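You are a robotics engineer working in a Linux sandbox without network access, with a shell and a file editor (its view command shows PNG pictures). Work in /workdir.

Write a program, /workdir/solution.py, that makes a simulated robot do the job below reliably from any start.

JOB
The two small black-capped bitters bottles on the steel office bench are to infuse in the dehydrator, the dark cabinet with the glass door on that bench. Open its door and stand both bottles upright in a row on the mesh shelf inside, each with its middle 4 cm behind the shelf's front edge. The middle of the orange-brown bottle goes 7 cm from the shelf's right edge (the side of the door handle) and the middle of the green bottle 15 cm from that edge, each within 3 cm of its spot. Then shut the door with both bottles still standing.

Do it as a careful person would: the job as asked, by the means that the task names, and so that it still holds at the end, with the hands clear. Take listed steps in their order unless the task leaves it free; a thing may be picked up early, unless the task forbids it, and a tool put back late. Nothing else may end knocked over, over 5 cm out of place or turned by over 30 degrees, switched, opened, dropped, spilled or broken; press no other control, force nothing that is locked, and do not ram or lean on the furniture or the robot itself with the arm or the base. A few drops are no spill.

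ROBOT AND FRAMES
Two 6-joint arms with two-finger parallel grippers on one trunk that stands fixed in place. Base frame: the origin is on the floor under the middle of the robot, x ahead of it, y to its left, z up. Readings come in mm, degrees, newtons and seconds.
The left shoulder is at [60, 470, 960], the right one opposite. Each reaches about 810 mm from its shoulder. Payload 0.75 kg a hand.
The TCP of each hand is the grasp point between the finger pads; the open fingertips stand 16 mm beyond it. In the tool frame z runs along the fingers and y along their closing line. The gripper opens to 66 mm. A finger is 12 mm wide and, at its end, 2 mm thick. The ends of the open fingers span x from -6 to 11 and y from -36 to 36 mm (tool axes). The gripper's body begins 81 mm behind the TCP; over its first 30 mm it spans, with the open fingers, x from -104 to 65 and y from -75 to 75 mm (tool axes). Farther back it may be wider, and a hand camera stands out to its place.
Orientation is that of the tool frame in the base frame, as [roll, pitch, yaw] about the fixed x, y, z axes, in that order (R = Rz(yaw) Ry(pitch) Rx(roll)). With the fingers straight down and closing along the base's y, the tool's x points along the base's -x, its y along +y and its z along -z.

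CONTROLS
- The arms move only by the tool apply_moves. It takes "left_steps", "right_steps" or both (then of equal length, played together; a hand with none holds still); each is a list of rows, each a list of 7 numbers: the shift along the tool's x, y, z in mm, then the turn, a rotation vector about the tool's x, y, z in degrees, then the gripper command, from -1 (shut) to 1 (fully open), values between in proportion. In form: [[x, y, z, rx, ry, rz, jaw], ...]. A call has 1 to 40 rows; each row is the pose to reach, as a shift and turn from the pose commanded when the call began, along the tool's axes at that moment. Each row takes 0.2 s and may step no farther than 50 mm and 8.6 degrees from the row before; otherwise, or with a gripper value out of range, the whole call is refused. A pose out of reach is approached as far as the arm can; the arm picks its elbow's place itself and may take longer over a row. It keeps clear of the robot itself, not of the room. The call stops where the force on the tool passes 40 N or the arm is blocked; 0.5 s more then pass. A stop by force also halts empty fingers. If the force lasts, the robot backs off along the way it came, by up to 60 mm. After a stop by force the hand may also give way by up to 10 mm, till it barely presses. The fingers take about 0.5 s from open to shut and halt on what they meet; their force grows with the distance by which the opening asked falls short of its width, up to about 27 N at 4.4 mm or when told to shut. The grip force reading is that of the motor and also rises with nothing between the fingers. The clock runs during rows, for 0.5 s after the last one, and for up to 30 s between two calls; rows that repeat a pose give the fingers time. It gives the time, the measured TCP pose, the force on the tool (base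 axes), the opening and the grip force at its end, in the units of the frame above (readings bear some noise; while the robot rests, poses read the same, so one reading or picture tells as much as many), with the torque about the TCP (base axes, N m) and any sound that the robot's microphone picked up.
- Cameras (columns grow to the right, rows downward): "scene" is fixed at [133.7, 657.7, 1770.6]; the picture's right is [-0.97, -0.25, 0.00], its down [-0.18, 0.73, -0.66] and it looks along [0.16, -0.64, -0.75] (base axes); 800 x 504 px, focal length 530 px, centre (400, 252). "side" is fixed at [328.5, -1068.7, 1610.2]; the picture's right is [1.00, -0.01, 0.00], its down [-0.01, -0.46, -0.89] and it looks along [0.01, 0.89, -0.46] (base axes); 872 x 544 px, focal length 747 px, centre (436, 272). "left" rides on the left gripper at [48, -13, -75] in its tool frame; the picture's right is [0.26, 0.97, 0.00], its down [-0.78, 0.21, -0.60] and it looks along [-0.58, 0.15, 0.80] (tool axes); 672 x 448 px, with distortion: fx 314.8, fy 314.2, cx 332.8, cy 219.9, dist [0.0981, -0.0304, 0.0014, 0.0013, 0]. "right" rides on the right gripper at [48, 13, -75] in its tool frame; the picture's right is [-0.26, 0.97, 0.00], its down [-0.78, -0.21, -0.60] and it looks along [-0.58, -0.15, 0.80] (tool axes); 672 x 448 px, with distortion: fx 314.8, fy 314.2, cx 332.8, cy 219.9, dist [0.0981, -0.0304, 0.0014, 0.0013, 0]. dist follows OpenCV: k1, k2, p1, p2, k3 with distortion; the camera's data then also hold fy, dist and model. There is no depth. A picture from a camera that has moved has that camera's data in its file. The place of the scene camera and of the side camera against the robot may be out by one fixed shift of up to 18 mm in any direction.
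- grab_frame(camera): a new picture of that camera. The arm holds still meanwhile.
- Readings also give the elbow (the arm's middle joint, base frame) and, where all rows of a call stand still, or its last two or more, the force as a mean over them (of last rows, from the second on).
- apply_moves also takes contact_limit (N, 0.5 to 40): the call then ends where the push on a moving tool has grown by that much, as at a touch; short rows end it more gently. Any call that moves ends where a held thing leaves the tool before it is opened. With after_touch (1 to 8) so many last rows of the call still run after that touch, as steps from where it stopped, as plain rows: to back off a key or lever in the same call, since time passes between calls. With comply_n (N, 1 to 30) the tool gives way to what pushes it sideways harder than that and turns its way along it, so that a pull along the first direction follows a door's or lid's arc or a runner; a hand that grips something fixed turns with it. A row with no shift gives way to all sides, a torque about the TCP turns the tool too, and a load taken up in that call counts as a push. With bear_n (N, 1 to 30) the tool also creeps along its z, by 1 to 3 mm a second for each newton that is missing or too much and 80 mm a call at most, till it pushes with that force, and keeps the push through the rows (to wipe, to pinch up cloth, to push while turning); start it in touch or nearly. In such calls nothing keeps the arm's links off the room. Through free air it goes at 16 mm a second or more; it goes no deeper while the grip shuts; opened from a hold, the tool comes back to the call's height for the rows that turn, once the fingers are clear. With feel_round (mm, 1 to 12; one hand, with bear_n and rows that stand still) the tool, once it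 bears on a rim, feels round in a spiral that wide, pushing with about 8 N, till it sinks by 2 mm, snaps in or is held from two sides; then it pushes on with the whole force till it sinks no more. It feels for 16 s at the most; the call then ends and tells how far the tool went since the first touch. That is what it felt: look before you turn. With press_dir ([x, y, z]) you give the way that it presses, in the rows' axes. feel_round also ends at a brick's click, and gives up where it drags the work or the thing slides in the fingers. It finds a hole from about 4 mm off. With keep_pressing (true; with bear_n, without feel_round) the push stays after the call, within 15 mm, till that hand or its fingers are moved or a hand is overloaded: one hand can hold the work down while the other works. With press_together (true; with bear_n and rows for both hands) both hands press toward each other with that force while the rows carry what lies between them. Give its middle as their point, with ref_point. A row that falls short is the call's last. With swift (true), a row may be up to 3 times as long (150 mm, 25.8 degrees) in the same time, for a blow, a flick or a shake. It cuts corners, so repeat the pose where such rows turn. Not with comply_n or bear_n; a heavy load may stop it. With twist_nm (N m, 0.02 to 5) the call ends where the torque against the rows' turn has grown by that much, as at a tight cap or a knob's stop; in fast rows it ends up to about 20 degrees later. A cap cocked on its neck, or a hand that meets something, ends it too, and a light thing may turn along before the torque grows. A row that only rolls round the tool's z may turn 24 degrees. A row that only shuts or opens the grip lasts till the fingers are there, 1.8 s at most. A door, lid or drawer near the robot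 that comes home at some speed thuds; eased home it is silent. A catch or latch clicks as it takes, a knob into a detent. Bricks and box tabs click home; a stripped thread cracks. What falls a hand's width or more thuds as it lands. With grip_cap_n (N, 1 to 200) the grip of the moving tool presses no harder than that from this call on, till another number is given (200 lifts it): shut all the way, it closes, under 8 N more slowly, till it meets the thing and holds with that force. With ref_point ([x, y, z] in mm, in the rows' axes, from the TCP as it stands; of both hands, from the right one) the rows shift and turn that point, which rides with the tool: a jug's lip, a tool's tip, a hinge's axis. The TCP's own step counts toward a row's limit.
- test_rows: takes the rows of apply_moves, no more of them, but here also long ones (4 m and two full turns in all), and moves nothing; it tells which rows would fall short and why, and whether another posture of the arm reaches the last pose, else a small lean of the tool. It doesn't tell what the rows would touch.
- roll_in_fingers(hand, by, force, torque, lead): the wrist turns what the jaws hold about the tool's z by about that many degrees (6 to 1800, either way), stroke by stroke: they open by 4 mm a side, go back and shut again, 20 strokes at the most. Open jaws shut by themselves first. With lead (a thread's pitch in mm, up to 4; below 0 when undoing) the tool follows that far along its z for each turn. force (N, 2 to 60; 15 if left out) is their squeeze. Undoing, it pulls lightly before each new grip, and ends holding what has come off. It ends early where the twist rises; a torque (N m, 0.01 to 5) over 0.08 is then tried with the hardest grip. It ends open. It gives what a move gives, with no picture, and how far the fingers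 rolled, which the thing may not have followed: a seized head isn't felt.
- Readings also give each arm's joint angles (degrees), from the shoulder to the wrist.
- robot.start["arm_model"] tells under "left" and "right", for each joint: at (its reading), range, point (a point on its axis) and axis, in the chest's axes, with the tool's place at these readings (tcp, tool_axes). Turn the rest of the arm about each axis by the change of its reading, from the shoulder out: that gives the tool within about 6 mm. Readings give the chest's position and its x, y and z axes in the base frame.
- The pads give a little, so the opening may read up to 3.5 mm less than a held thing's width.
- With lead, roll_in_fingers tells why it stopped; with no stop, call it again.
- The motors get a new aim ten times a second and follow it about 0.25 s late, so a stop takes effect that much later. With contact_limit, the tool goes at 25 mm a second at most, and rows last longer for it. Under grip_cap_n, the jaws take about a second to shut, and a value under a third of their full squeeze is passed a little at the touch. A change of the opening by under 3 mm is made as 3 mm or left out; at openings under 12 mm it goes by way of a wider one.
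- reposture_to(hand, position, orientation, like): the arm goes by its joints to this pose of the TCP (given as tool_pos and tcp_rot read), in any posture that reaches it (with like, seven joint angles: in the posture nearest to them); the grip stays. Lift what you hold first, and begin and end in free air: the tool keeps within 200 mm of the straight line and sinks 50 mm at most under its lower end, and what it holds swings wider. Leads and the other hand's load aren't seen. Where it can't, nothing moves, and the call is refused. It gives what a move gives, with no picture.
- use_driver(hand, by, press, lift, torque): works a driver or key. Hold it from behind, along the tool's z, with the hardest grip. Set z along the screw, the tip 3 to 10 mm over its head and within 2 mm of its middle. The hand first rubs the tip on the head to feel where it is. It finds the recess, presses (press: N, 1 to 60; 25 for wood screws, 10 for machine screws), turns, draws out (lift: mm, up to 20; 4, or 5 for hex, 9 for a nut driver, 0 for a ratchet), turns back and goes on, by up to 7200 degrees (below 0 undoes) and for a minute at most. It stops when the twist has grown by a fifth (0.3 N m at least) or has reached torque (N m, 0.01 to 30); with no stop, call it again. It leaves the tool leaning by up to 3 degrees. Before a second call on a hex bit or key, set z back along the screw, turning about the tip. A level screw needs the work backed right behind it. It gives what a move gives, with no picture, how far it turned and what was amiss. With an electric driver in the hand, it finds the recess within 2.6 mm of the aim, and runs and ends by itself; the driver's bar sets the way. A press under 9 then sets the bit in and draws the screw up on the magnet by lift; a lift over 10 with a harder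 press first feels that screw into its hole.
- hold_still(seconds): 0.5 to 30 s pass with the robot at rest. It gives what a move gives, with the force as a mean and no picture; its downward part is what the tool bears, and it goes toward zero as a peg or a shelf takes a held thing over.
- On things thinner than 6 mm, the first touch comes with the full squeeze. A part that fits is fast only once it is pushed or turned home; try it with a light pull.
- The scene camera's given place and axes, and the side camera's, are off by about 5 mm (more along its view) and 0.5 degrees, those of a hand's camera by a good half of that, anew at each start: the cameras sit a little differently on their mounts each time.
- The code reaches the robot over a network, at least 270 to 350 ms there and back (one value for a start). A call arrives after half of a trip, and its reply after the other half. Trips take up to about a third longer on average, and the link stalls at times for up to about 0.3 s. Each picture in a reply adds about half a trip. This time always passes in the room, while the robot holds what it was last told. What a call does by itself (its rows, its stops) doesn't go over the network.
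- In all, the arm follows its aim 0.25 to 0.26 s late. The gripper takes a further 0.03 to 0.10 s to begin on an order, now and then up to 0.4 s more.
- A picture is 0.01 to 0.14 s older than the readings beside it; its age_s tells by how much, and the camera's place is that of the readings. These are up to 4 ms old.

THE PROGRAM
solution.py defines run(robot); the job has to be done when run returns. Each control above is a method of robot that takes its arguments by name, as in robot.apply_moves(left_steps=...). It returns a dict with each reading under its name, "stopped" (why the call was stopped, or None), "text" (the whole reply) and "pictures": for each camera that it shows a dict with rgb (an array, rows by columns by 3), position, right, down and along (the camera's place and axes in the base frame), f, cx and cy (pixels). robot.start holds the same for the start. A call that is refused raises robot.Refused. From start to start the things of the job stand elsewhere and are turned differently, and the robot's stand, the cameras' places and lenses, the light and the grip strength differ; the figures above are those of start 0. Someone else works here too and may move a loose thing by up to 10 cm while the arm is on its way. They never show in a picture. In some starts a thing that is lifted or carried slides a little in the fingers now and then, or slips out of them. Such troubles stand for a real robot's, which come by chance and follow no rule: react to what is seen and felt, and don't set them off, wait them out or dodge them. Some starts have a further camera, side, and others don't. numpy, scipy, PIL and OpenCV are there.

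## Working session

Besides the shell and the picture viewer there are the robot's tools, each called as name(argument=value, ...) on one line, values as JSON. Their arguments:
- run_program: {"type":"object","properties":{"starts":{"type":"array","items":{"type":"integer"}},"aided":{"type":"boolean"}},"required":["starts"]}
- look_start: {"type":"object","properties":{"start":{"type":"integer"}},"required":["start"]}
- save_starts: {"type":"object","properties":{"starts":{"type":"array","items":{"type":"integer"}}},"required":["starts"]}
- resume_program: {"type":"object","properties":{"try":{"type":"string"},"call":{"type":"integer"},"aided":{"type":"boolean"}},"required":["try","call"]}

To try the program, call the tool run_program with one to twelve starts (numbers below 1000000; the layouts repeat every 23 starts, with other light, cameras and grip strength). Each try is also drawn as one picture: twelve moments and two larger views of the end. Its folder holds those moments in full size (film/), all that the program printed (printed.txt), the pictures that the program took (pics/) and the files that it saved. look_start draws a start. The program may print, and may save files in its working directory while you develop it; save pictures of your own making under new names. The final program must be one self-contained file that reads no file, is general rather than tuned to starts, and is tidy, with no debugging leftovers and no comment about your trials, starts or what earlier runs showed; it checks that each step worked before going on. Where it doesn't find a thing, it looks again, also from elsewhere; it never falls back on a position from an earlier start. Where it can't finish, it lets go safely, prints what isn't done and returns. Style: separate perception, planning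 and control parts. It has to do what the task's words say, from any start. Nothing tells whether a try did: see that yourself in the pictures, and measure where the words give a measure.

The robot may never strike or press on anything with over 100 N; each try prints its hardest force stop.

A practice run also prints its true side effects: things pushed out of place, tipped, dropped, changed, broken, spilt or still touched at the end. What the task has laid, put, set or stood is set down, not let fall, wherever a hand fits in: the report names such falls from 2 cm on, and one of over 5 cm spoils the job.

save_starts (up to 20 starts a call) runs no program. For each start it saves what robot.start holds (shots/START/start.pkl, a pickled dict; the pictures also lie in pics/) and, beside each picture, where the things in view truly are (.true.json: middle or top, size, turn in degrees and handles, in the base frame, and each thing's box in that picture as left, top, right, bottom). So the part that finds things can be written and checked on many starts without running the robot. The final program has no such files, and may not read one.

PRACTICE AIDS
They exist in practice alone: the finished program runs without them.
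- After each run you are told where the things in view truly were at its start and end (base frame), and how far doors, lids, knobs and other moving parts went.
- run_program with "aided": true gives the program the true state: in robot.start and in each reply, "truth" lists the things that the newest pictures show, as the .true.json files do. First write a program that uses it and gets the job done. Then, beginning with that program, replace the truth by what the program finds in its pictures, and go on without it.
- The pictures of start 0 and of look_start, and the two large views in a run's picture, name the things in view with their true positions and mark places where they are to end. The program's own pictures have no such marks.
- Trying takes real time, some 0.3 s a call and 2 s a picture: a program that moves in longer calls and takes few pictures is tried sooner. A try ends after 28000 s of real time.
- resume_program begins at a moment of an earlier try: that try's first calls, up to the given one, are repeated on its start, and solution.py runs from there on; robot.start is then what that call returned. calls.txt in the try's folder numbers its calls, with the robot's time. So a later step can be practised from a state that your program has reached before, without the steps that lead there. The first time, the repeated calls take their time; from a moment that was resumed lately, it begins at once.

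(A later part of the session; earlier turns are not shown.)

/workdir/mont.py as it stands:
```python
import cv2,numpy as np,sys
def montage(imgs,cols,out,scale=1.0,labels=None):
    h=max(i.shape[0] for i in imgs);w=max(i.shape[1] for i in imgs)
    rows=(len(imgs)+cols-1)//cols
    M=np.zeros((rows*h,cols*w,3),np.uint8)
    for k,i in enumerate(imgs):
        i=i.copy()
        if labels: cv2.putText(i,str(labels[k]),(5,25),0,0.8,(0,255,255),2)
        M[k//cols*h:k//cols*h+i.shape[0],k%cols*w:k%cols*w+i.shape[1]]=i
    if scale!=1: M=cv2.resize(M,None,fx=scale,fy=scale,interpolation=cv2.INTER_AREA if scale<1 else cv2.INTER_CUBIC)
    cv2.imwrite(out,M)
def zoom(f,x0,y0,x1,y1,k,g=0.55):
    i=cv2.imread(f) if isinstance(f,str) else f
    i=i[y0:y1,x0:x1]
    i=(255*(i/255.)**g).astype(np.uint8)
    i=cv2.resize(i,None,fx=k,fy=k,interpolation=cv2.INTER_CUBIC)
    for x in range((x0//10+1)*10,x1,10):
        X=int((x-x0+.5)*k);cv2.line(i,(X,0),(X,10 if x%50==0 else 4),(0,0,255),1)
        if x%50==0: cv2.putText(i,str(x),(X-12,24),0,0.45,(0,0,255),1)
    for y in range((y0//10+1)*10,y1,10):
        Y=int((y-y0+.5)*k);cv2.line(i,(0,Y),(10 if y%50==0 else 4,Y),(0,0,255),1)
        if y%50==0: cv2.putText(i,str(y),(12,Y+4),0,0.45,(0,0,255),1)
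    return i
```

```bash
cd /workdir && sed -n 1,360p src/1_perception.py
```

```text
# ======================================================================================
# Perception: pictures
# ======================================================================================

SHADE, BRIGHTEST = 0, 1
LAYER = {"orange": 2, "green": 3}
MODEL_ACCURACY = 0.7


def white_balance(rgb):
    """Channel gains that make the mostly grey room come out grey."""
    rgb = rgb.reshape(-1, 3).astype(float)
    mean = rgb.mean(1)
    usable = (mean > 50) & (mean < 230)
    if usable.sum() < 1000:
        return np.ones(3)
    return 1 / np.median(rgb[usable] / mean[usable, None], axis=0)


class View:
    """One picture. Calibration.place sets where its camera is in the cabinet frame."""

    def __init__(self, camera, picture, reading, gains):
        self.camera = camera
        self.joints = {side: joints_of(reading, side) for side in SIDES}
        self.openings = {side: reading[f"{side}_grip_width"] for side in SIDES}
        axes = np.array([picture["right"], picture["down"], picture["along"]], float).T
        self.given = pose(Rotation.from_matrix(axes).as_matrix(), picture["position"])
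        self.focal = np.array([picture["f"], picture.get("fy", picture["f"])], float)
        self.centre = np.array([picture["cx"], picture["cy"]], float)
        self.dist = np.array(picture.get("dist", np.zeros(5)), float)
        self.pose, self.zoom, self.robot_depth = None, 1.0, None
        self._digest((picture["rgb"] * gains).astype(np.float32))

    def _digest(self, rgb):
        self.rgb, self.size = rgb, np.array(rgb.shape[1::-1])
        red, green, blue = np.moveaxis(rgb, -1, 0)
        layers = [np.sqrt(rgb.mean(2) + 4), np.sqrt(rgb.max(2) + 4),
                  (red - green) / 12, (2 * green - red - blue) / 12]
        self.layers = np.array([cv2.GaussianBlur(layer, (0, 0), 0.8) for layer in layers])
        smooth = cv2.GaussianBlur(rgb, (0, 0), 1.2)
        redness, yellowness = np.moveaxis(-np.diff(np.log(smooth + 6), axis=2), -1, 0)
        self.tint = {"orange": ramp(redness, 0.25, 0.5) * ramp(yellowness, 0.05, 0.25),
                     "green": ramp(yellowness, 0.25, 0.5) * ramp(redness, 0.1, -0.02)}
        self.black = ramp(smooth.max(2), 95, 60) * (1 - self.tint["orange"] - self.tint["green"])

    def suited_to(self, points):
        """The view, made coarser if its pixels are finer at these points than the models are true."""
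        factor = MODEL_ACCURACY * self.focal[0] / np.median(length(points - self.eye))
        if factor < 1.2:
            return self
        coarse = copy(self)
        coarse._digest(cv2.resize(self.rgb, (self.size / factor).astype(int), interpolation=cv2.INTER_AREA))
        scale = coarse.size / self.size
        coarse.focal, coarse.centre = self.focal * scale, (self.centre + 0.5) * scale - 0.5
        return coarse

    @property
    def eye(self):
        return self.pose[:3, 3]

    def pixels(self, local, zoom=None):
        """Pixels of points in the camera's frame; points out of its sight land far outside."""
        depth = np.maximum(local[..., 2], 1.0)
        x, y = local[..., 0] / depth, local[..., 1] / depth
        r = x * x + y * y
        unseen = (r > 2.5) | (local[..., 2] < 5)
        if self.dist.any():
            k1, k2, p1, p2, k3 = self.dist
            gain = 1 + r * (k1 + r * (k2 + r * k3))
            x, y = (x * gain + 2 * p1 * x * y + p2 * (r + 2 * x * x),
                    y * gain + 2 * p2 * x * y + p1 * (r + 2 * y * y))
        uv = np.stack([x, y], -1) * self.focal * (zoom or self.zoom) + self.centre
        return np.where(unseen[..., None], -1000.0, uv)

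    def project(self, points):
        return self.pixels((points - self.eye) @ self.pose[:3, :3])

    def inside(self, uv):
        return ((uv > 3) & (uv < self.size - 4)).all(-1)

    def index(self, uv, step=1):
        """Row and column of pixels, in a picture that is smaller by the given step."""
        uv = (np.clip(uv + 0.5, 0, self.size - 1) / step).astype(int)
        return uv[..., 1], uv[..., 0]

    def cover_with(self, centres, radii):
        """Note how far the camera sees before it meets one of these balls (the robot's arms)."""
        columns, rows = (np.arange(0, n, 4) + 1.5 for n in self.size)
        matrix = np.diag([*self.focal, 1.0])
        matrix[:2, 2] = self.centre
        flat = cv2.undistortPoints(grid(rows, columns)[:, None, ::-1].copy(), matrix, self.dist)[:, 0]
        local = (centres - self.eye) @ self.pose[:3, :3]
        keep = length(local) > radii + 3
        along = unit(np.c_[flat, np.ones(len(flat))]) @ local[keep].T
        hit = (along > 0) & (length(local[keep]) ** 2 - along ** 2 < radii[keep] ** 2)
        self.robot_depth = np.where(hit, along, np.inf).min(1).reshape(len(rows), len(columns))

    def in_sight(self, points):
        """Whether points lie in the picture and in front of the robot's arms."""
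        uv = self.project(points)
        return self.inside(uv) & (length(points - self.eye) < self.robot_depth[self.index(uv, 4)])


def behind_box(eye, points, box):
    ray = eye - points + 1e-6
    first, second = (box[0] + 1.5 - points) / ray, (box[1] - 1.5 - points) / ray
    near, far = np.minimum(first, second).max(-1), np.maximum(first, second).min(-1)
    return (near < far) & (far > 0) & (near < 1)


def hidden(eye, points, door, bottles):
    """Whether the cabinet, its door or one of these bottles lies between the points and the eye.

    With door None the cabinet's place is not known yet, and nothing counts as hidden.
    """
    if door is None:
        return np.zeros(len(points), bool)
    turn = rot(2, -door)
    result = behind_box(eye @ turn, points @ turn, DOOR_BOX)
    for box in CABINET_BOXES:
        result |= behind_box(eye, points, box)
    ray = eye - points
    for ball in (ball for bottle in bottles for ball in bottle.balls()):
        part = np.clip(((ball[:3] - points) * ray).sum(-1) / (ray * ray).sum(-1), 0, 1)
        result |= length(points + part[..., None] * ray - ball[:3]) < ball[3] + 3
    return result


# ======================================================================================
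# Perception: outlines and their match with a picture
# ======================================================================================

@dataclass
class Outline:
    """Sample points on edges that a picture should show."""
    point: np.ndarray
    tangent: np.ndarray
    rise: np.ndarray        # toward the side where the layer is brighter; zero if unknown
    layer: np.ndarray
    faces: np.ndarray       # normals of the two faces that meet at the edge
    on_door: np.ndarray

    def __len__(self):
        return len(self.point)

    def __getitem__(self, chosen):
        return Outline(*(column[chosen] for column in vars(self).values()))

    @staticmethod
    def joined(parts):
        return Outline(*map(np.concatenate, zip(*(vars(part).values() for part in parts))))

    @staticmethod
    def of(point, tangent, rise=(0, 0, 0), layer=SHADE, faces=(-X, -X), on_door=False):
        n = len(point)
        return Outline(point, np.broadcast_to(tangent, (n, 3)), np.broadcast_to(rise, (n, 3)),
                       np.full(n, layer), np.broadcast_to(faces, (n, 2, 3)), np.full(n, on_door))

    @staticmethod
    def line(start, end, count, **kind):
        start, end = np.array(start, float), np.array(end, float)
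        part = (np.arange(count)[:, None] + 0.5) / count
        return Outline.of(start + part * (end - start), unit(end - start), **kind)

    def turned(self, angle):
        """The outline with its samples on the door opened further by this angle."""
        turn = rot(2, -angle * self.on_door)
        point, tangent, rise = ((turn @ v[..., None])[..., 0] for v in (self.point, self.tangent, self.rise))
        return replace(self, point=point, tangent=tangent, rise=rise, faces=self.faces @ np.swapaxes(turn, 1, 2))

    def facing(self, eye):
        """For each sample and both its faces, the cosine between normal and line of sight."""
        return (self.faces * unit(eye[..., None, :] - self.point)[..., None, :]).sum(-1)

    def in_picture(self, view):
        """Pixels, normals and expected signs of the brightness step."""
        uv = view.project(self.point)
        tangent = view.project(self.point + 0.5 * self.tangent) - uv
        normal = unit(np.c_[-tangent[:, 1], tangent[:, 0]])
        return uv, normal, np.sign(((view.project(self.point + 0.5 * self.rise) - uv) * normal).sum(1))


def housing_outline():
    """The cabinet's outer edges, with the display and the key on its panel."""
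    line = Outline.line
    right, left, top, back = -335.4, 3.4, 328.5, 410
    parts = [line([1, right + 6, top], [1, left - 6, top], 24, faces=(-X, Z)),
             line([back, right + 6, top], [back, left - 6, top], 16, faces=(X, Z)),
             line([1, right + 9, 260.8], [1, left - 9, 260.8], 30, rise=Z),
             line([1, -60.2, 308.5], [1, -169.9, 308.5], 14, rise=Z),
             line([1, -60.2, 283], [1, -169.9, 283], 14, rise=-Z),
             line([1, -60.2, 285], [1, -60.2, 306.5], 5, rise=Y),
             line([1, -169.9, 285], [1, -169.9, 306.5], 5, rise=-Y)]
    for y, out in ((right, -Y), (left, Y)):
        parts += [line([8, y, top], [back - 8, y, top], 20, faces=(out, Z)),
                  line([8, y, 260.8], [back - 8, y, 260.8], 16, faces=(out, out)),
                  line([20, y, 0.5], [back - 20, y, 0.5], 12, faces=(out, out)),
                  line([1, y, 266], [1, y, 325], 7, faces=(-X, out)),
                  line([back, y, 30], [back, y, 325], 10, faces=(X, out))]
    radial = rot(0, np.arange(0, 360, 20)) @ Y
    parts.append(Outline.of([-4.5, -266, 295] + 13.6 * radial, np.cross(X, radial), -radial, LAYER["orange"]))
    return Outline.joined(parts)


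def interior_outline():
    """What the open door lays bare: sill, walls, the shelf's rim and tab, and the fan."""
    line = Outline.line
    parts = [line([12.2, -316, 31.1], [12.2, -16, 31.1], 26, rise=-Z),
             line([15, -201, TAB_TOP], [15, -131, TAB_TOP], 8),
             line([15, -201, 61.2], [15, -131, 61.2], 8, rise=Z)]
    for side in (1, -1):
        wall, near, far = MIDDLE + side * np.array([159.8, 50, 135])
        parts += [line([12.2, wall, 45], [12.2, wall, 250], 20, rise=side * Y),
                  line([26.8, near, 73.1], [26.8, far, 73.1], 10, rise=-Z),
                  line([26.8, near, 62], [26.8, far, 62], 10, rise=Z)]
    for arm in rot(0, np.arange(0, 360, 90)) @ Y:
        for out in (np.cross(X, arm), -np.cross(X, arm)):
            edge = np.array([331.9, MIDDLE, 170]) + 13.9 * out
            parts.append(line(edge + 18 * arm, edge + 55 * arm, 3, rise=-out))
    return Outline.joined(parts)


def door_outline(eye, angle):
    """The edges of the door and of its handle against what lies behind them."""
    parts = []
    for x, face in ((1.5, -X), (7.5, X)):
        for start, end, out in (([x, -333.5, 20], [x, -333.5, 250], -Y), ([x, 2.5, 20], [x, 2.5, 250], Y),
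                                ([x, -10, 12.2], [x, -325, 12.2], -Z), ([x, -10, 258], [x, -325, 258], Z)):
            if angle > 10 or out[2] <= 0:
                parts.append(Outline.line(start, end, 20, faces=(face, out), on_door=True))
    sheet = Outline.joined(parts).turned(angle)
    parts = [sheet[sheet.facing(eye).prod(1) < 0]]
    toward = unit((eye @ rot(2, -angle) - HANDLE) * [1, 1, 0])
    for out in (np.cross(toward, Z), np.cross(Z, toward)):
        edge = HANDLE + HANDLE_RADIUS * out
        bar = Outline.line(edge + 98 * Z, edge + 170 * Z, 8, rise=-out, faces=(toward, toward), on_door=True)
        parts.append(bar.turned(angle))
    return Outline.joined(parts)


HOUSING, INTERIOR = housing_outline(), interior_outline()
CAP_PROFILE = ((112.3, 15.85), (144.1, 15.85), (145, 15))
LIQUID_PROFILE = ((62, 31.1), (92, 31.1), (96.7, 29.2))
GLASS_PROFILE = ((62, 34), (92, 34), (97.5, 32), (113, 18))


def silhouette(bottle, profile, eye, count):
    """Points, tangents and outward directions round a convex part of a bottle, given as (height, radius)."""
    rings = np.vstack([bottle.ring(height, radius, 48) for height, radius in profile])
    middle = rings.mean(0)
    sight = unit(middle - eye)
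    across = unit(np.cross(sight, bottle.axis))
    flat = (rings - eye) @ np.c_[across, np.cross(sight, across)] / ((rings - eye) @ sight)[:, None]
    hull = rings[cv2.convexHull(flat.astype(np.float32), returnPoints=False)[:, 0]]
    hull = np.vstack([hull, hull[:1]])
    run = np.r_[0, np.cumsum(length(np.diff(hull, axis=0)))]
    marks = np.linspace(0, run[-1], count, endpoint=False)
    point, further = (np.stack([np.interp(marks + d, run, v) for v in hull.T], 1) for d in (0, 0.5))
    return point, unit(further - point), unit(point - middle)


def bottle_outline(view, bottle, colour):
    """The edges of the black cap, and above the label those of the liquid and, from near by, of the glass."""
    def clear_of_cap(points):
        gaps = [length(np.cross(bottle.at(height) - view.eye, unit(points - view.eye))) for height in (118, 136)]
        return np.min(gaps, axis=0) > CAP_RADIUS + 2

    def height(points):
        return (points - bottle.foot) @ bottle.axis

    from_below = height(view.eye) < CAP_FOOT
    point, tangent, outward = silhouette(bottle, CAP_PROFILE, view.eye, 48)
    on_black = view.black[view.index(view.project(point + 8 * outward))] > 0.5
    cap = Outline.of(point, tangent, outward * ~on_black[:, None], BRIGHTEST)
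    parts = [cap[height(point) > 120] if from_below else cap]

    point, tangent, outward = silhouette(bottle, LIQUID_PROFILE, view.eye, 64)
    liquid = Outline.of(point, tangent, -outward, LAYER[colour])
    parts.append(liquid[(height(point) > 64) & (clear_of_cap(point) | from_below)])
    if length(bottle.at(100) - view.eye) < view.focal[0]:
        point, tangent, _ = silhouette(bottle, GLASS_PROFILE, view.eye, 48)
        parts.append(Outline.of(point, tangent)[(height(point) > 64) & clear_of_cap(point)])
    return Outline.joined(parts)


def match_edges(view, outline, reach):
    """For each sample the pixel of the best edge along its normal, the normal, and whether there is one."""
    uv, normal, sign = outline.in_picture(view)
    offsets = np.arange(-reach - 1, reach + 1.01, 0.25)
    probes = uv[:, None] + normal[:, None] * offsets[:, None]
    layer = np.broadcast_to(outline.layer[:, None], probes.shape[:2])
    values = map_coordinates(view.layers, [layer, probes[..., 1], probes[..., 0]], order=1, mode="nearest")
    step, offsets = values[:, 4:] - values[:, :-4], offsets[2:-2]
    step = np.where(sign[:, None] == 0, np.abs(step), step * sign[:, None])
    peak = np.zeros(step.shape, bool)
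    peak[:, 1:-1] = (step[:, 1:-1] >= step[:, :-2]) & (step[:, 1:-1] > step[:, 2:]) & (step[:, 1:-1] > 0.2)
    best = np.argmax(peak * np.sqrt(np.abs(step)) * np.exp(-0.7 * (offsets / reach) ** 2), 1)
    return uv + normal * offsets[best, None], normal, peak.any(1) & view.inside(uv)


def agreement(view, outline):
    """The share of an outline's samples that lie on edges of the picture."""
    if not len(outline):
        return 0.0
    target, normal, found = match_edges(view, outline, 2.5)
    miss = ((view.project(outline.point) - target) * normal).sum(1)
    return (found * np.exp(-(miss / 1.3) ** 2)).sum() / (len(outline) + 8)


def edge_scores(view, outline, shifted, blur):
    """How well the outline lies on the picture's edges, for each of many guesses of its pixels."""
    _, normal, sign = outline.in_picture(view)
    smooth = np.array([cv2.GaussianBlur(layer, (0, 0), blur) for layer in view.layers])
    down, right = np.gradient(smooth * blur, axis=(1, 2))
    at = (outline.layer, *view.index(shifted))
    step = right[at] * normal[:, 0] + down[at] * normal[:, 1]
    step = np.where(sign == 0, 0.7 * np.abs(step), step * sign)
    return (np.tanh(step / 0.6) * view.inside(shifted)).sum(-1)


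def slopes(function, at, step=0.01):
    """The function's value, and its derivatives along a further, last axis."""
    value = function(at)
    return value, np.stack([(function(at + step * e) - value) / step for e in np.eye(len(at))], -1)


def starting_points(view, outline, uv, jacobian, spread, count):
    """A few distinct guesses of the unknowns that put the outline near edges, by random search."""
    _, sizes, directions = np.linalg.svd(jacobian.reshape(2 * len(uv), -1), full_matrices=False)
    sizes, directions = sizes[:6] / np.sqrt(len(uv)) + 1e-6, directions[:6]
    motion = np.moveaxis(jacobian @ directions.T, -1, 0).reshape(len(sizes), -1)
    random = np.random.default_rng(0)
    draws = 1.1 * random.normal(size=(int(min(500 * spread, 6000)), len(sizes)))
    for blur, jitter in ((np.clip(spread / 5, 1.2, 2.5), 1.5), (1.2, 0)):
        scores = edge_scores(view, outline, uv + (draws @ motion).reshape(len(draws), -1, 2), blur)
        scores -= 0.002 * len(uv) * (draws ** 2).sum(1)
        best = []
        for _ in range(20 if jitter else count):
            best.append(draws[scores.argmax()])
            scores[length((draws - best[-1]) * sizes) < 2] = -np.inf
        draws = np.repeat(best, 150, axis=0)
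        draws += np.minimum(jitter / sizes, 1) * random.normal(size=draws.shape)
    return np.array(best) @ directions


def fit_outline(view, outline, lay, count, noise, tries):
    """Find the unknowns, each with a standard normal prior, that lay an outline on the picture.

    lay(unknowns) places the view and returns the outline as it would then lie.
    Returns the unknowns, their information matrix and the number of samples that agree.
    """
    def pixels(unknowns):
        points = lay(unknowns).point
        return view.project(points)

    uv, jacobian = slopes(pixels, np.zeros(count))
    jacobian = jacobian * (np.abs(jacobian).max((1, 2)) < 2000)[:, None, None]
```

```bash
cd /workdir && sed -n 361,700p src/1_perception.py; cat fake.py; cat dev.py; cat rep.py
```

```text
    spread = np.median(length(jacobian.reshape(len(uv), -1)))
    starts = np.zeros((1, count))
    if spread > 1.5:
        starts = starting_points(view, lay(starts[0]), uv, jacobian, spread, tries)

    results = []
    for unknowns in starts:
        for reach in (5, 3.5, 2.5, 2, 2) if spread > 4 else (4, 2.5, 2):
            target, normal, found = match_edges(view, lay(unknowns), reach)
            miss, slope = slopes(lambda u: ((pixels(u) - target) * normal).sum(1), unknowns)
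            found &= np.abs(slope).max(1) < 2000
            miss, slope, step = miss[found], slope[found], np.zeros(count)
            for _ in range(4):
                weight = 1 / (1 + ((miss + slope @ step) / (reach / 3.5)) ** 2) / noise ** 2
                information = np.eye(count) + slope.T @ (slope * weight[:, None])
                step = -np.linalg.solve(information, unknowns + slope.T @ (weight * miss))
            unknowns = unknowns + step
        agreeing = np.exp(-(miss + slope @ step) ** 2).sum()
        results.append((agreeing - 0.5 * unknowns @ unknowns, unknowns, information, agreeing))
    _, unknowns, information, agreeing = max(results, key=lambda result: result[0])
    lay(unknowns)
    return unknowns, information, agreeing


# ======================================================================================
# Perception: the cabinet, and the errors of joints and cameras
# ======================================================================================

class Calibration:
    """A Kalman filter for the cabinet's place, the door's angle, and the errors of joints and cameras."""

    PLACE, DOOR = np.arange(4), 4
    JOINTS = {"right": np.arange(5, 11), "left": np.arange(11, 17)}
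    CAMERA = {name: np.arange(17 + 7 * k, 24 + 7 * k) for k, name in enumerate(SIDES + ("scene", "side"))}
    JOINT_DRIFT = np.array([0.05, 0.08, 0.08, 0.2, 0.2, 0.15])

    def __init__(self, x, y, yaw, doubt=18.0):
        self.state = np.zeros(45)
        self.state[self.PLACE] = x, y, BENCH_HEIGHT, yaw
        joints = [0.6, 0.8, 0.8, 2.8, 2.5, 1.5]
        on_hand, fixed = [2.2] * 3 + [0.35] * 3 + [0.012], [10] * 3 + [0.45] * 3 + [0.012]
        self.covariance = np.diag(np.square([doubt, doubt, 1, 2.5, 0.2] + 2 * joints + 2 * on_hand + 2 * fixed))

    @property
    def door(self):
        return float(self.state[self.DOOR])

    def cabinet(self, state=None):
        """The cabinet frame in the base frame."""
        place = (self.state if state is None else state)[self.PLACE]
        return pose(rot(2, place[3]), place[:3])

    def offsets(self, side):
        """What has to be added to an arm's joint readings."""
        return self.state[self.JOINTS[side]]

    def hand(self, side, joints):
        """The true pose of a hand in the cabinet frame."""
        return inverse(self.cabinet()) @ forward(joints + self.offsets(side), side)

    def arm(self, side, joints, opening):
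        """Balls that cover an arm, in the cabinet frame."""
        centres, radii = arm_balls(joints + self.offsets(side), side, opening)
        return transform(inverse(self.cabinet()), centres), radii

    def expect_door(self, angle, doubt):
        self.state[self.DOOR] = angle
        self.covariance[self.DOOR], self.covariance[:, self.DOOR] = 0, 0
        self.covariance[self.DOOR, self.DOOR] = doubt ** 2

    def loosen(self, side, factor=1.0):
        """Allow for the change of the joints' errors with posture and load."""
        joints = self.JOINTS[side]
        self.covariance[joints, joints] += (factor * self.JOINT_DRIFT) ** 2

    def place(self, view, state=None):
        state = self.state if state is None else state
        T, errors = view.given, state[self.CAMERA[view.camera]]
        if view.camera in SIDES:
            q = view.joints[view.camera]
            read, true = forward(np.array([q, q + state[self.JOINTS[view.camera]]]), view.camera)
            T = true @ inverse(read) @ T
        view.pose, view.zoom = inverse(self.cabinet(state)) @ T @ nudge(errors[:6]), 1 + errors[6]

    def prepare(self, view):
        """Place a view and mark what the arms hide in it."""
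        self.place(view)
        centres, radii = [], []
        for side in SIDES:
            balls = self.arm(side, view.joints[side], view.openings[side])
            centres.append(balls[0])
            radii.append(balls[1] + (3 if side == view.camera else 8))
        view.cover_with(np.vstack(centres), np.concatenate(radii))

    def expected_outline(self, view, bottles):
        """The cabinet's edges that a view should show."""
        parts = [HOUSING, door_outline(view.eye, self.door)] + [INTERIOR] * (self.door > 30)
        outline = Outline.joined(parts)
        shown = (outline.facing(view.eye).max(1) > 0.12) | outline.on_door
        shown &= view.in_sight(outline.point) & ~hidden(view.eye, outline.point, self.door, bottles)
        return outline[shown]

    def door_agreement(self, view, bottles):
        """How well the part of the door that moves the most matches a view."""
        outline = self.expected_outline(view, bottles)
        return agreement(view, outline[outline.on_door & (length(outline.point[:, :2]) > 100)])

    def find_door(self, view, bottles):
        """Fit the door's angle in a view: near the expected one, else anywhere. Tells if it worked."""
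        trial = deepcopy(self)
        trial.expect_door(self.door, 3)
        if not trial.absorb(view, bottles) or trial.door_agreement(view, bottles) < 0.4:
            def merit(angle):
                trial.state[self.DOOR] = angle
                return trial.door_agreement(view, bottles)

            trial.expect_door(max(np.arange(0, 105.1, 0.5), key=merit), 1)
            if not trial.absorb(view, bottles) or trial.door_agreement(view, bottles) < 0.5:
                return False
        self.expect_door(trial.door, 0.4)
        return True

    def absorb(self, view, bottles=(), tries=5):
        """Learn from the cabinet's edges in a view. Returns how many samples agree; 0 if it fails."""
        self.prepare(view)
        outline = self.expected_outline(view, bottles)
        if len(outline) < 30:
            return 0
        fitted = view.suited_to(outline.point)
        used = np.r_[self.PLACE, self.DOOR, self.CAMERA[view.camera], self.JOINTS.get(view.camera, [])].astype(int)
        root = np.linalg.cholesky(self.covariance[np.ix_(used, used)])
        gain = np.linalg.solve(root, self.covariance[used]).T

        def lay(unknowns):
            state = self.state + gain @ unknowns
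            self.place(fitted, state)
            return outline.turned(state[self.DOOR] - self.door)

        noise = 1.5 if view.camera in SIDES else 3.0
        unknowns, information, agreeing = fit_outline(fitted, outline, lay, len(used), noise, tries)
        good = agreeing > max(22, 0.4 * len(outline)) and unknowns @ unknowns < 45
        if good:
            self.state = self.state + gain @ unknowns
            self.covariance = self.covariance - gain @ (np.eye(len(used)) - np.linalg.inv(information)) @ gain.T
        self.prepare(view)
        return agreeing if good else 0


# ======================================================================================
# Perception: bottles
# ======================================================================================

# Probes on a bottle's outline as seen from the side: (height, distance from the axis).
ON_LIQUID = np.vstack([grid([68, 78, 88], [-23, 0, 23]), grid([99], [-14, 14])])
OFF_LIQUID = np.vstack([grid([55, 85], [-43, 43]), grid([150], [-22, 22])])
ON_CAP = grid([125, 138], [-10, 0, 10])


def likeness(view, colour, feet, axes):
    """From 0 to 1: how much the colours in a view look like this bottle in each of many poses."""
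    across = unit(np.cross(axes, view.eye - feet - 90 * axes))

    def mean(layer, probes, unseen):
        points = feet[:, None] + probes[:, :1] * axes[:, None] + probes[:, 1:] * across[:, None]
        seen = view.in_sight(points)
        return ((layer[view.index(view.project(points))] * seen).sum(1) + unseen) / (seen.sum(1) + 1)

    tint = view.tint[colour]
    liquid = mean(tint, ON_LIQUID, 0.2) - mean(tint, OFF_LIQUID, 0.2)
    return np.maximum(liquid, 0) * mean(view.black, ON_CAP, 0.4)


def track_bottle(view, colour, bottle, doubt, door, others=(), sway=0.0):
    """Fit a bottle's outline from a guess. doubt is in mm along x, y and z, sway in degrees.

    Returns the bottle and the share of its visible outline that agrees with the picture.
    """
    outline = bottle_outline(view, bottle, colour)
    outline = outline[view.in_sight(outline.point) & ~hidden(view.eye, outline.point, door, others)]
    if len(outline) < 14:
        return bottle, 0.0
    pivot = pose(np.eye(3), bottle.at(130))
    scale = np.r_[doubt, np.full(3, sway)]

    def motion(unknowns):
        return pivot @ nudge(unknowns * scale) @ inverse(pivot)

    def lay(unknowns):
        return replace(outline, point=transform(motion(unknowns), outline.point))

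    unknowns, _, agreeing = fit_outline(view.suited_to(outline.point), outline, lay, 6, 1.0, 3)
    return bottle.under(motion(unknowns)), agreeing / (len(outline) + 4)


def track_standing(view, colour, bottle, door, others):
    """A standing bottle as a view shows it near where it is expected, or None."""
    for doubt in (5, 2):
        bottle, share = track_bottle(view, colour, bottle, [doubt, doubt, 1.2], door, others)
    return bottle if share > 0.5 else None


def track_held(view, colour, bottle):
    """A bottle in the fingers as the hand's camera shows it, or None. It counts as tilted only if it clearly is."""
    best, least = None, 0.45
    for sway in (0, 9):
        seen = bottle
        for part in (1, 0.4, 0.2):
            seen, share = track_bottle(view, colour, seen, part * np.array([4, 4, 7]), None, sway=part * sway)
        if share > least:
            best, least = seen, share + 0.1
    return best


def on_bench(points, slack):
    """Whether points lie over the free part of the bench, in front of the cabinet or to its right."""
    x, y = points[..., 0], points[..., 1]
    within = (x > BENCH_FRONT - slack) & (x < 400) & (y > BENCH_RIGHT - slack) & (y < 50)
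    return within & ((x < slack - 20) | (y < slack - 355))


def resting_poses(lying):
    """Feet and axes of the ways in which a bottle may stand, or lie, on the bench or on the shelf."""
    step = 10 if lying else 6
    bench = grid(np.arange(-250, 400, step), np.arange(-550, 100, step), [0])
    bench = bench[on_bench(bench, slack=10)]
    shelf = grid(np.arange(40, 290, step), np.arange(-290, -40, step), [SHELF_HEIGHT])
    places = np.vstack([bench, shelf])
    if not lying:
        return places, np.tile(Z, (len(places), 1))
    axes = rot(2, np.arange(0, 360, 15)) @ X
    feet = places[:, None] + BODY_RADIUS * Z - 60 * axes
    return feet.reshape(-1, 3), np.tile(axes, (len(places), 1))


def find_bottle(view, colour, poses, door=None, others=()):
    """Search a placed view for a bottle near one of these poses. Returns the bottle, or None."""
    feet, axes = poses
    middles = feet + 80 * axes
    near = cv2.dilate(view.tint[colour], np.ones((15, 15)))
    keep = view.inside(view.project(middles)) & (near[view.index(view.project(middles))] > 0.5)
    keep[keep] = ~hidden(view.eye, middles[keep] + 30 * axes[keep], door, ())
    feet, axes = feet[keep], axes[keep]
    scores, best, best_merit = likeness(view, colour, feet, axes), None, 0.17
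    for _ in range(4):
        if not len(scores) or scores.max() < 0.22:
            break
        k = scores.argmax()
        bottle = Bottle(feet[k], axes[k])
        for doubt in (5, 2):
            bottle, share = track_bottle(view, colour, bottle, [doubt, doubt, 0.5], door, others,
                                         sway=0 if bottle.upright else doubt)
        alike = likeness(view, colour, bottle.foot[None], bottle.axis[None])[0]
        if share > 0.4 and share * alike > best_merit:
            best, best_merit = bottle, share * alike
        scores[length(feet + 130 * axes - feet[k] - 130 * axes[k]) < 12] = 0
    return best


# ======================================================================================
# Perception: first search for the cabinet
# ======================================================================================

def edge_maps(view):
    """For twelve directions, at half size: how near a straight edge across that direction is."""
    down, right = np.gradient(view.layers[SHADE])
    maps = []
    for angle in np.arange(12) * np.pi / 12:
        across = np.abs(right * np.cos(angle) + down * np.sin(angle))
        along = np.abs(down * np.cos(angle) - right * np.sin(angle))
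        edges = cv2.GaussianBlur(ramp(across - 2.5 * along, 0.03, 0.25).astype(np.float32), (0, 0), 1.5)
        near = cv2.GaussianBlur(cv2.dilate(edges, np.ones((7, 7)))[::2, ::2], (0, 0), 1.2)
        maps.append(near - cv2.blur(near, (31, 31)))
    return np.array(maps)


def bottles_in_base(views):
    """The feet, in the base frame, of the standing bottles that the fixed cameras show."""
    calibration, feet = Calibration(0, 0, 0), {}
    places = grid(np.arange(150, 900, 6), np.arange(-800, 700, 6), [0])
    for view in views:
        calibration.prepare(view)
        for colour in COLOURS:
            bottle = find_bottle(view, colour, (places, np.tile(Z, (len(places), 1))))
            if bottle:
                feet.setdefault(colour, bottle.foot + BENCH_HEIGHT * Z)
    return np.array(list(feet.values())).reshape(-1, 3)


def cabinet_guesses(views, count):
    """The likeliest places (x, y, yaw) of the cabinet: by its edges, and with the bottles on its bench."""
    outline = HOUSING[HOUSING.layer == SHADE][::3]
    maps, feet = [edge_maps(view) for view in views], bottles_in_base(views)
    spots = grid(np.arange(320, 800, 12), np.arange(-450, 650, 12), [BENCH_HEIGHT])
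    places, scores = [], []
    for yaw in np.arange(-66, 67, 3):
        cabinets = pose(rot(2, yaw), spots)
        score = np.zeros(len(spots))
        for view, edges in zip(views, maps):
            T = inverse(view.given) @ cabinets
            uv = view.pixels(transform(T, outline.point))
            tangent = view.pixels(transform(T, outline.point + outline.tangent)) - uv
            direction = np.round(np.arctan2(tangent[..., 0], -tangent[..., 1]) / np.pi * 12).astype(int) % 12
            shown = view.inside(uv) & (outline.facing(inverse(T)[:, :3, 3]).max(-1) > 0.1)
            score += (edges[(direction, *view.index(uv, 2))] * shown).sum(1)
        places.append(np.c_[spots[:, :2], np.full(len(spots), yaw)])
        scores.append(score * 1.3 ** on_bench(transform(inverse(cabinets), feet), slack=10).sum(1))
    places, scores, best = np.vstack(places), np.concatenate(scores), []
    for _ in range(count):
        best.append(places[scores.argmax()])
        scores[length((places - best[-1]) / [35, 35, 10]) < 1] = -np.inf
    return best


def find_cabinet(views):
    """Distinct places (x, y, yaw) of the cabinet that explain the fixed cameras' views, the best first."""
    found, places = [], []
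    for guess in cabinet_guesses(views, 6):
        calibration = Calibration(*guess, doubt=30.0)
        support = sum(calibration.absorb(view, tries=3) for view in views)
        found.append((support, calibration.state[[0, 1, 3]]))
    for _, place in sorted(found, key=lambda pair: -pair[0]):
        if all(length((place - other) / [35, 35, 8]) > 1 for other in places):
            places.append(place)
    return places
"""Kinematic stand-in for the robot, with perception replaced by the truth: finds plain bugs and planning dead ends."""
from dev import *
NAME={'orange':'orange bitters bottle','green':'celery bitters bottle'}
class Fake:
    class Refused(Exception): pass
    def __init__(s,st,cab,B):
        s.start=st;s.r=dict(st);s.cmd={k:tool_of(st,k) for k in SIDES};s.cab=cab;s.B=B;s.held=None;s.door=0;s.t=0;s.n=0;s.low=99;s.cal=Calibration(*cab)
    def grab_frame(s,camera): return {'pictures':s.start['pictures']}
    def apply_moves(s,**kw):
        side='right' if 'right_steps' in kw else 'left';rows=np.array(kw[side+'_steps']);assert len(rows)<=40
        P=[s.cmd[side]]+[s.cmd[side]@nudge(r[:6]) for r in rows]
        for a,b in zip(P,P[1:]):
            d=shift_and_turn(inverse(a)@b);assert length(d[:3])<=50 and length(d[3:])<=8.6,d
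        s.cmd[side]=T=P[-1];q=solve_joints(T,side);s.t+=.2*len(rows)+.8;s.n+=1
        r=dict(s.r);r['stopped']=None;r['text']='';r['clock']=s.t
        r[side+'_tool_pos']=T[:3,3];r[side+'_tcp_rot']=Rotation.from_matrix(T[:3,:3]).as_euler('xyz',degrees=True)
        r[side+'_joint angles']=np.insert(q if side=='right' else q*[-1,1,1,-1,1,-1],2,0)
        H=inverse(s.cal.cabinet())@T;w=(rows[-1,6]+1)*33
        if s.held=='door':
            bar=moved(way_of(H),along=-7);s.door=float(np.clip((np.degrees(np.arctan2(HANDLE[1],HANDLE[0])-np.arctan2(bar[1],bar[0]))+90)%360-90,0,105))
        elif s.held: s.B[s.held[0]]=s.held[1].under(H)
        if w>1:
            if s.held and s.held!='door':
                b=s.B[s.held[0]]
                s.B[s.held[0]]=Bottle(np.r_[b.foot[:2],60*(b.foot[2]>30)])
            s.held=None
        elif not s.held:
            if length(H[:3,3]-rot(2,-s.door)@HANDLE-156*Z)<18: s.held='door'
            for c,b in s.B.items():
                if length(H[:3,3]-b.at(131))<14: s.held=(c,b.under(inverse(H)))
        r[side+'_grip_width']=w if w>1 else 0 if not s.held else 9 if s.held=='door' else 30
        if 'contact_limit' in kw: r['stopped']='touch'
        s.r=r;return r
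def play(st,cab,B,verbose=False):
    prog.Arm.FRICTION=np.zeros(6)
    F=Fake(st,cab,B)
    class V:
        def __init__(s,camera,*a): s.camera=camera;s.support=100
    prog.View=V;prog.find_cabinet=lambda v:[cab]
    Calibration.absorb=lambda *a,**k:100
    def fd(c,v,b): c.expect_door(F.door,.4);return True
    Calibration.find_door=fd
    prog.find_bottle=lambda v,c,*a,**k:deepcopy(F.B[c])
    prog.track_bottle=lambda v,c,*a,**k:(deepcopy(F.B[c]),.8)
    if hasattr(prog,'track_held'): prog.track_held=lambda v,c,*a,**k:(deepcopy(F.B[c]),.8)
    steps=[]
    class J(Job): pass
    for n in ('pick_up','move_aside','swing_door','park','stand_up','adjust'):
        if hasattr(Job,n):
            def w(self,*a,_n=n,**k):
                steps.append(_n[:5]+':'+(self.arm.side[0] if self.arm else ''))
                return getattr(Job,_n)(self,*a,**k)
            setattr(J,n,w)
    prog.Job=J;t0=time.time()
    try: prog.run(F)
    finally: prog.Job=Job
    print('   ',' '.join(s for s in steps if s[:4]!='park'),'| cpu %.0f clock %.0f calls %d door %.1f'%(time.time()-t0,F.t,F.n,F.door),[b.foot.round().tolist() for b in F.B.values()],flush=True)
def layout(s):
    st=lib0.start(s);t,C=truecab(s);T=lib0.truth(s)
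    return st,t,{c:Bottle(lib0.xf(lib0.inv(C),[*T[NAME[c]]['centre'][:2],900])) for c in COLOURS}
if __name__=='__main__':
    for s in map(int,sys.argv[1:]):
        print('==',s,end=' ');play(*layout(s))
import glob,pickle,time,sys,types
import numpy as np
np.set_printoptions(precision=1,suppress=True,linewidth=200)
_src=''.join(open(f).read() for f in sorted(glob.glob('/workdir/src/[0-8]_*.py')))
open('/workdir/prog.py','w').write(_src)
from prog import *
import prog,lib0
from mont import montage
def drawo(view,rgb,outl,k=1,g=.6):
    im=(255*(rgb[...,::-1]/255.)**g).astype(np.uint8).copy()
    if k!=1: im=cv2.resize(im,None,fx=k,fy=k,interpolation=cv2.INTER_CUBIC)
    for o in outl:
        if not len(o): continue
        t,n,f=match_edges(view,o,2);uv=view.project(o.point);ok=f&(np.abs(((uv-t)*n).sum(1))<1)
        for u,a in zip(uv,ok): cv2.circle(im,tuple((((u+.5)*k-.5)*4).astype(int)),4,(0,255,0) if a else (0,0,255),-1,cv2.LINE_AA,2)
    return im
def sviews(st,cams): return [View(c,st['pictures'][c],st,white_balance(st['pictures'][c]['rgb'])) for c in cams]
def truecab(s):
    C=lib0.cabframe(lib0.truth(s)['dehydrator door']);return np.array([C[0,3],C[1,3],np.degrees(np.arctan2(C[1,0],C[0,0]))]),C
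"""Replay helpers for logged runs."""
from dev import *
class Run:
    def __init__(s,d):
        s.log,s.gains=pickle.load(open(f'/workdir/runs/{d}/log.pkl','rb'));s.d=d
        s.pics={};s.abs={};s.reading={};last=None
        for e in s.log:
            if e[1]=='absorb': s.abs[e[0]]=e[3]
            elif e[1]=='grab_frame': s.pics[e[0]]=(e[2]['camera'],e[3]['pictures'][e[2]['camera']]);s.reading[e[0]]=last
            else: last=e[3];s.reading[e[0]]=last
    def rgb(s,n): return cv2.imdecode(s.pics[n][1]['rgb'],1)
    def cal(s,n,after=True):
        m=max(k for k in s.abs if k<=n)
        c=Calibration(0,0,0);_,c.state,c.covariance=deepcopy(s.abs[m][1 if after or m<n else 0]);return c
    def bottles(s,n):
        m=max(k for k in s.abs if k<=n)
        return {c:Bottle(b[1],b[2]) for c,b in s.abs[m][2].items()}
    def held(s,n):
        h=s.abs[max(k for k in s.abs if k<=n)][3]
        return h and (h[0],Bottle(h[1][1],h[1][2]))
    def view(s,n):
        cam,p=s.pics[n];v=View(cam,{**p,'rgb':s.rgb(n)},s.reading[n],s.gains[cam]);s.cal(n).prepare(v);return v
def sheet(run,ns,out,cols=3,k=.63,g=.6):
    ims=[]
    for n in ns:
        im=(255*(run.rgb(n)[...,::-1]/255.)**g).astype(np.uint8)
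        if run.pics[n][0] in SIDES: im=im[::-1,::-1]
        im=cv2.resize(np.ascontiguousarray(im),(int(672*k),int(448*k)),interpolation=cv2.INTER_AREA)
        cv2.putText(im,str(n),(5,18),0,.6,(0,255,255),2);ims.append(im)
    tile(ims,out,cols)
def tile(ims,out,cols=3):
    ims=ims+[ims[0]*0]*(-len(ims)%cols)
    cv2.imwrite(out,np.vstack([np.hstack(ims[i:i+cols]) for i in range(0,len(ims),cols)]))
```

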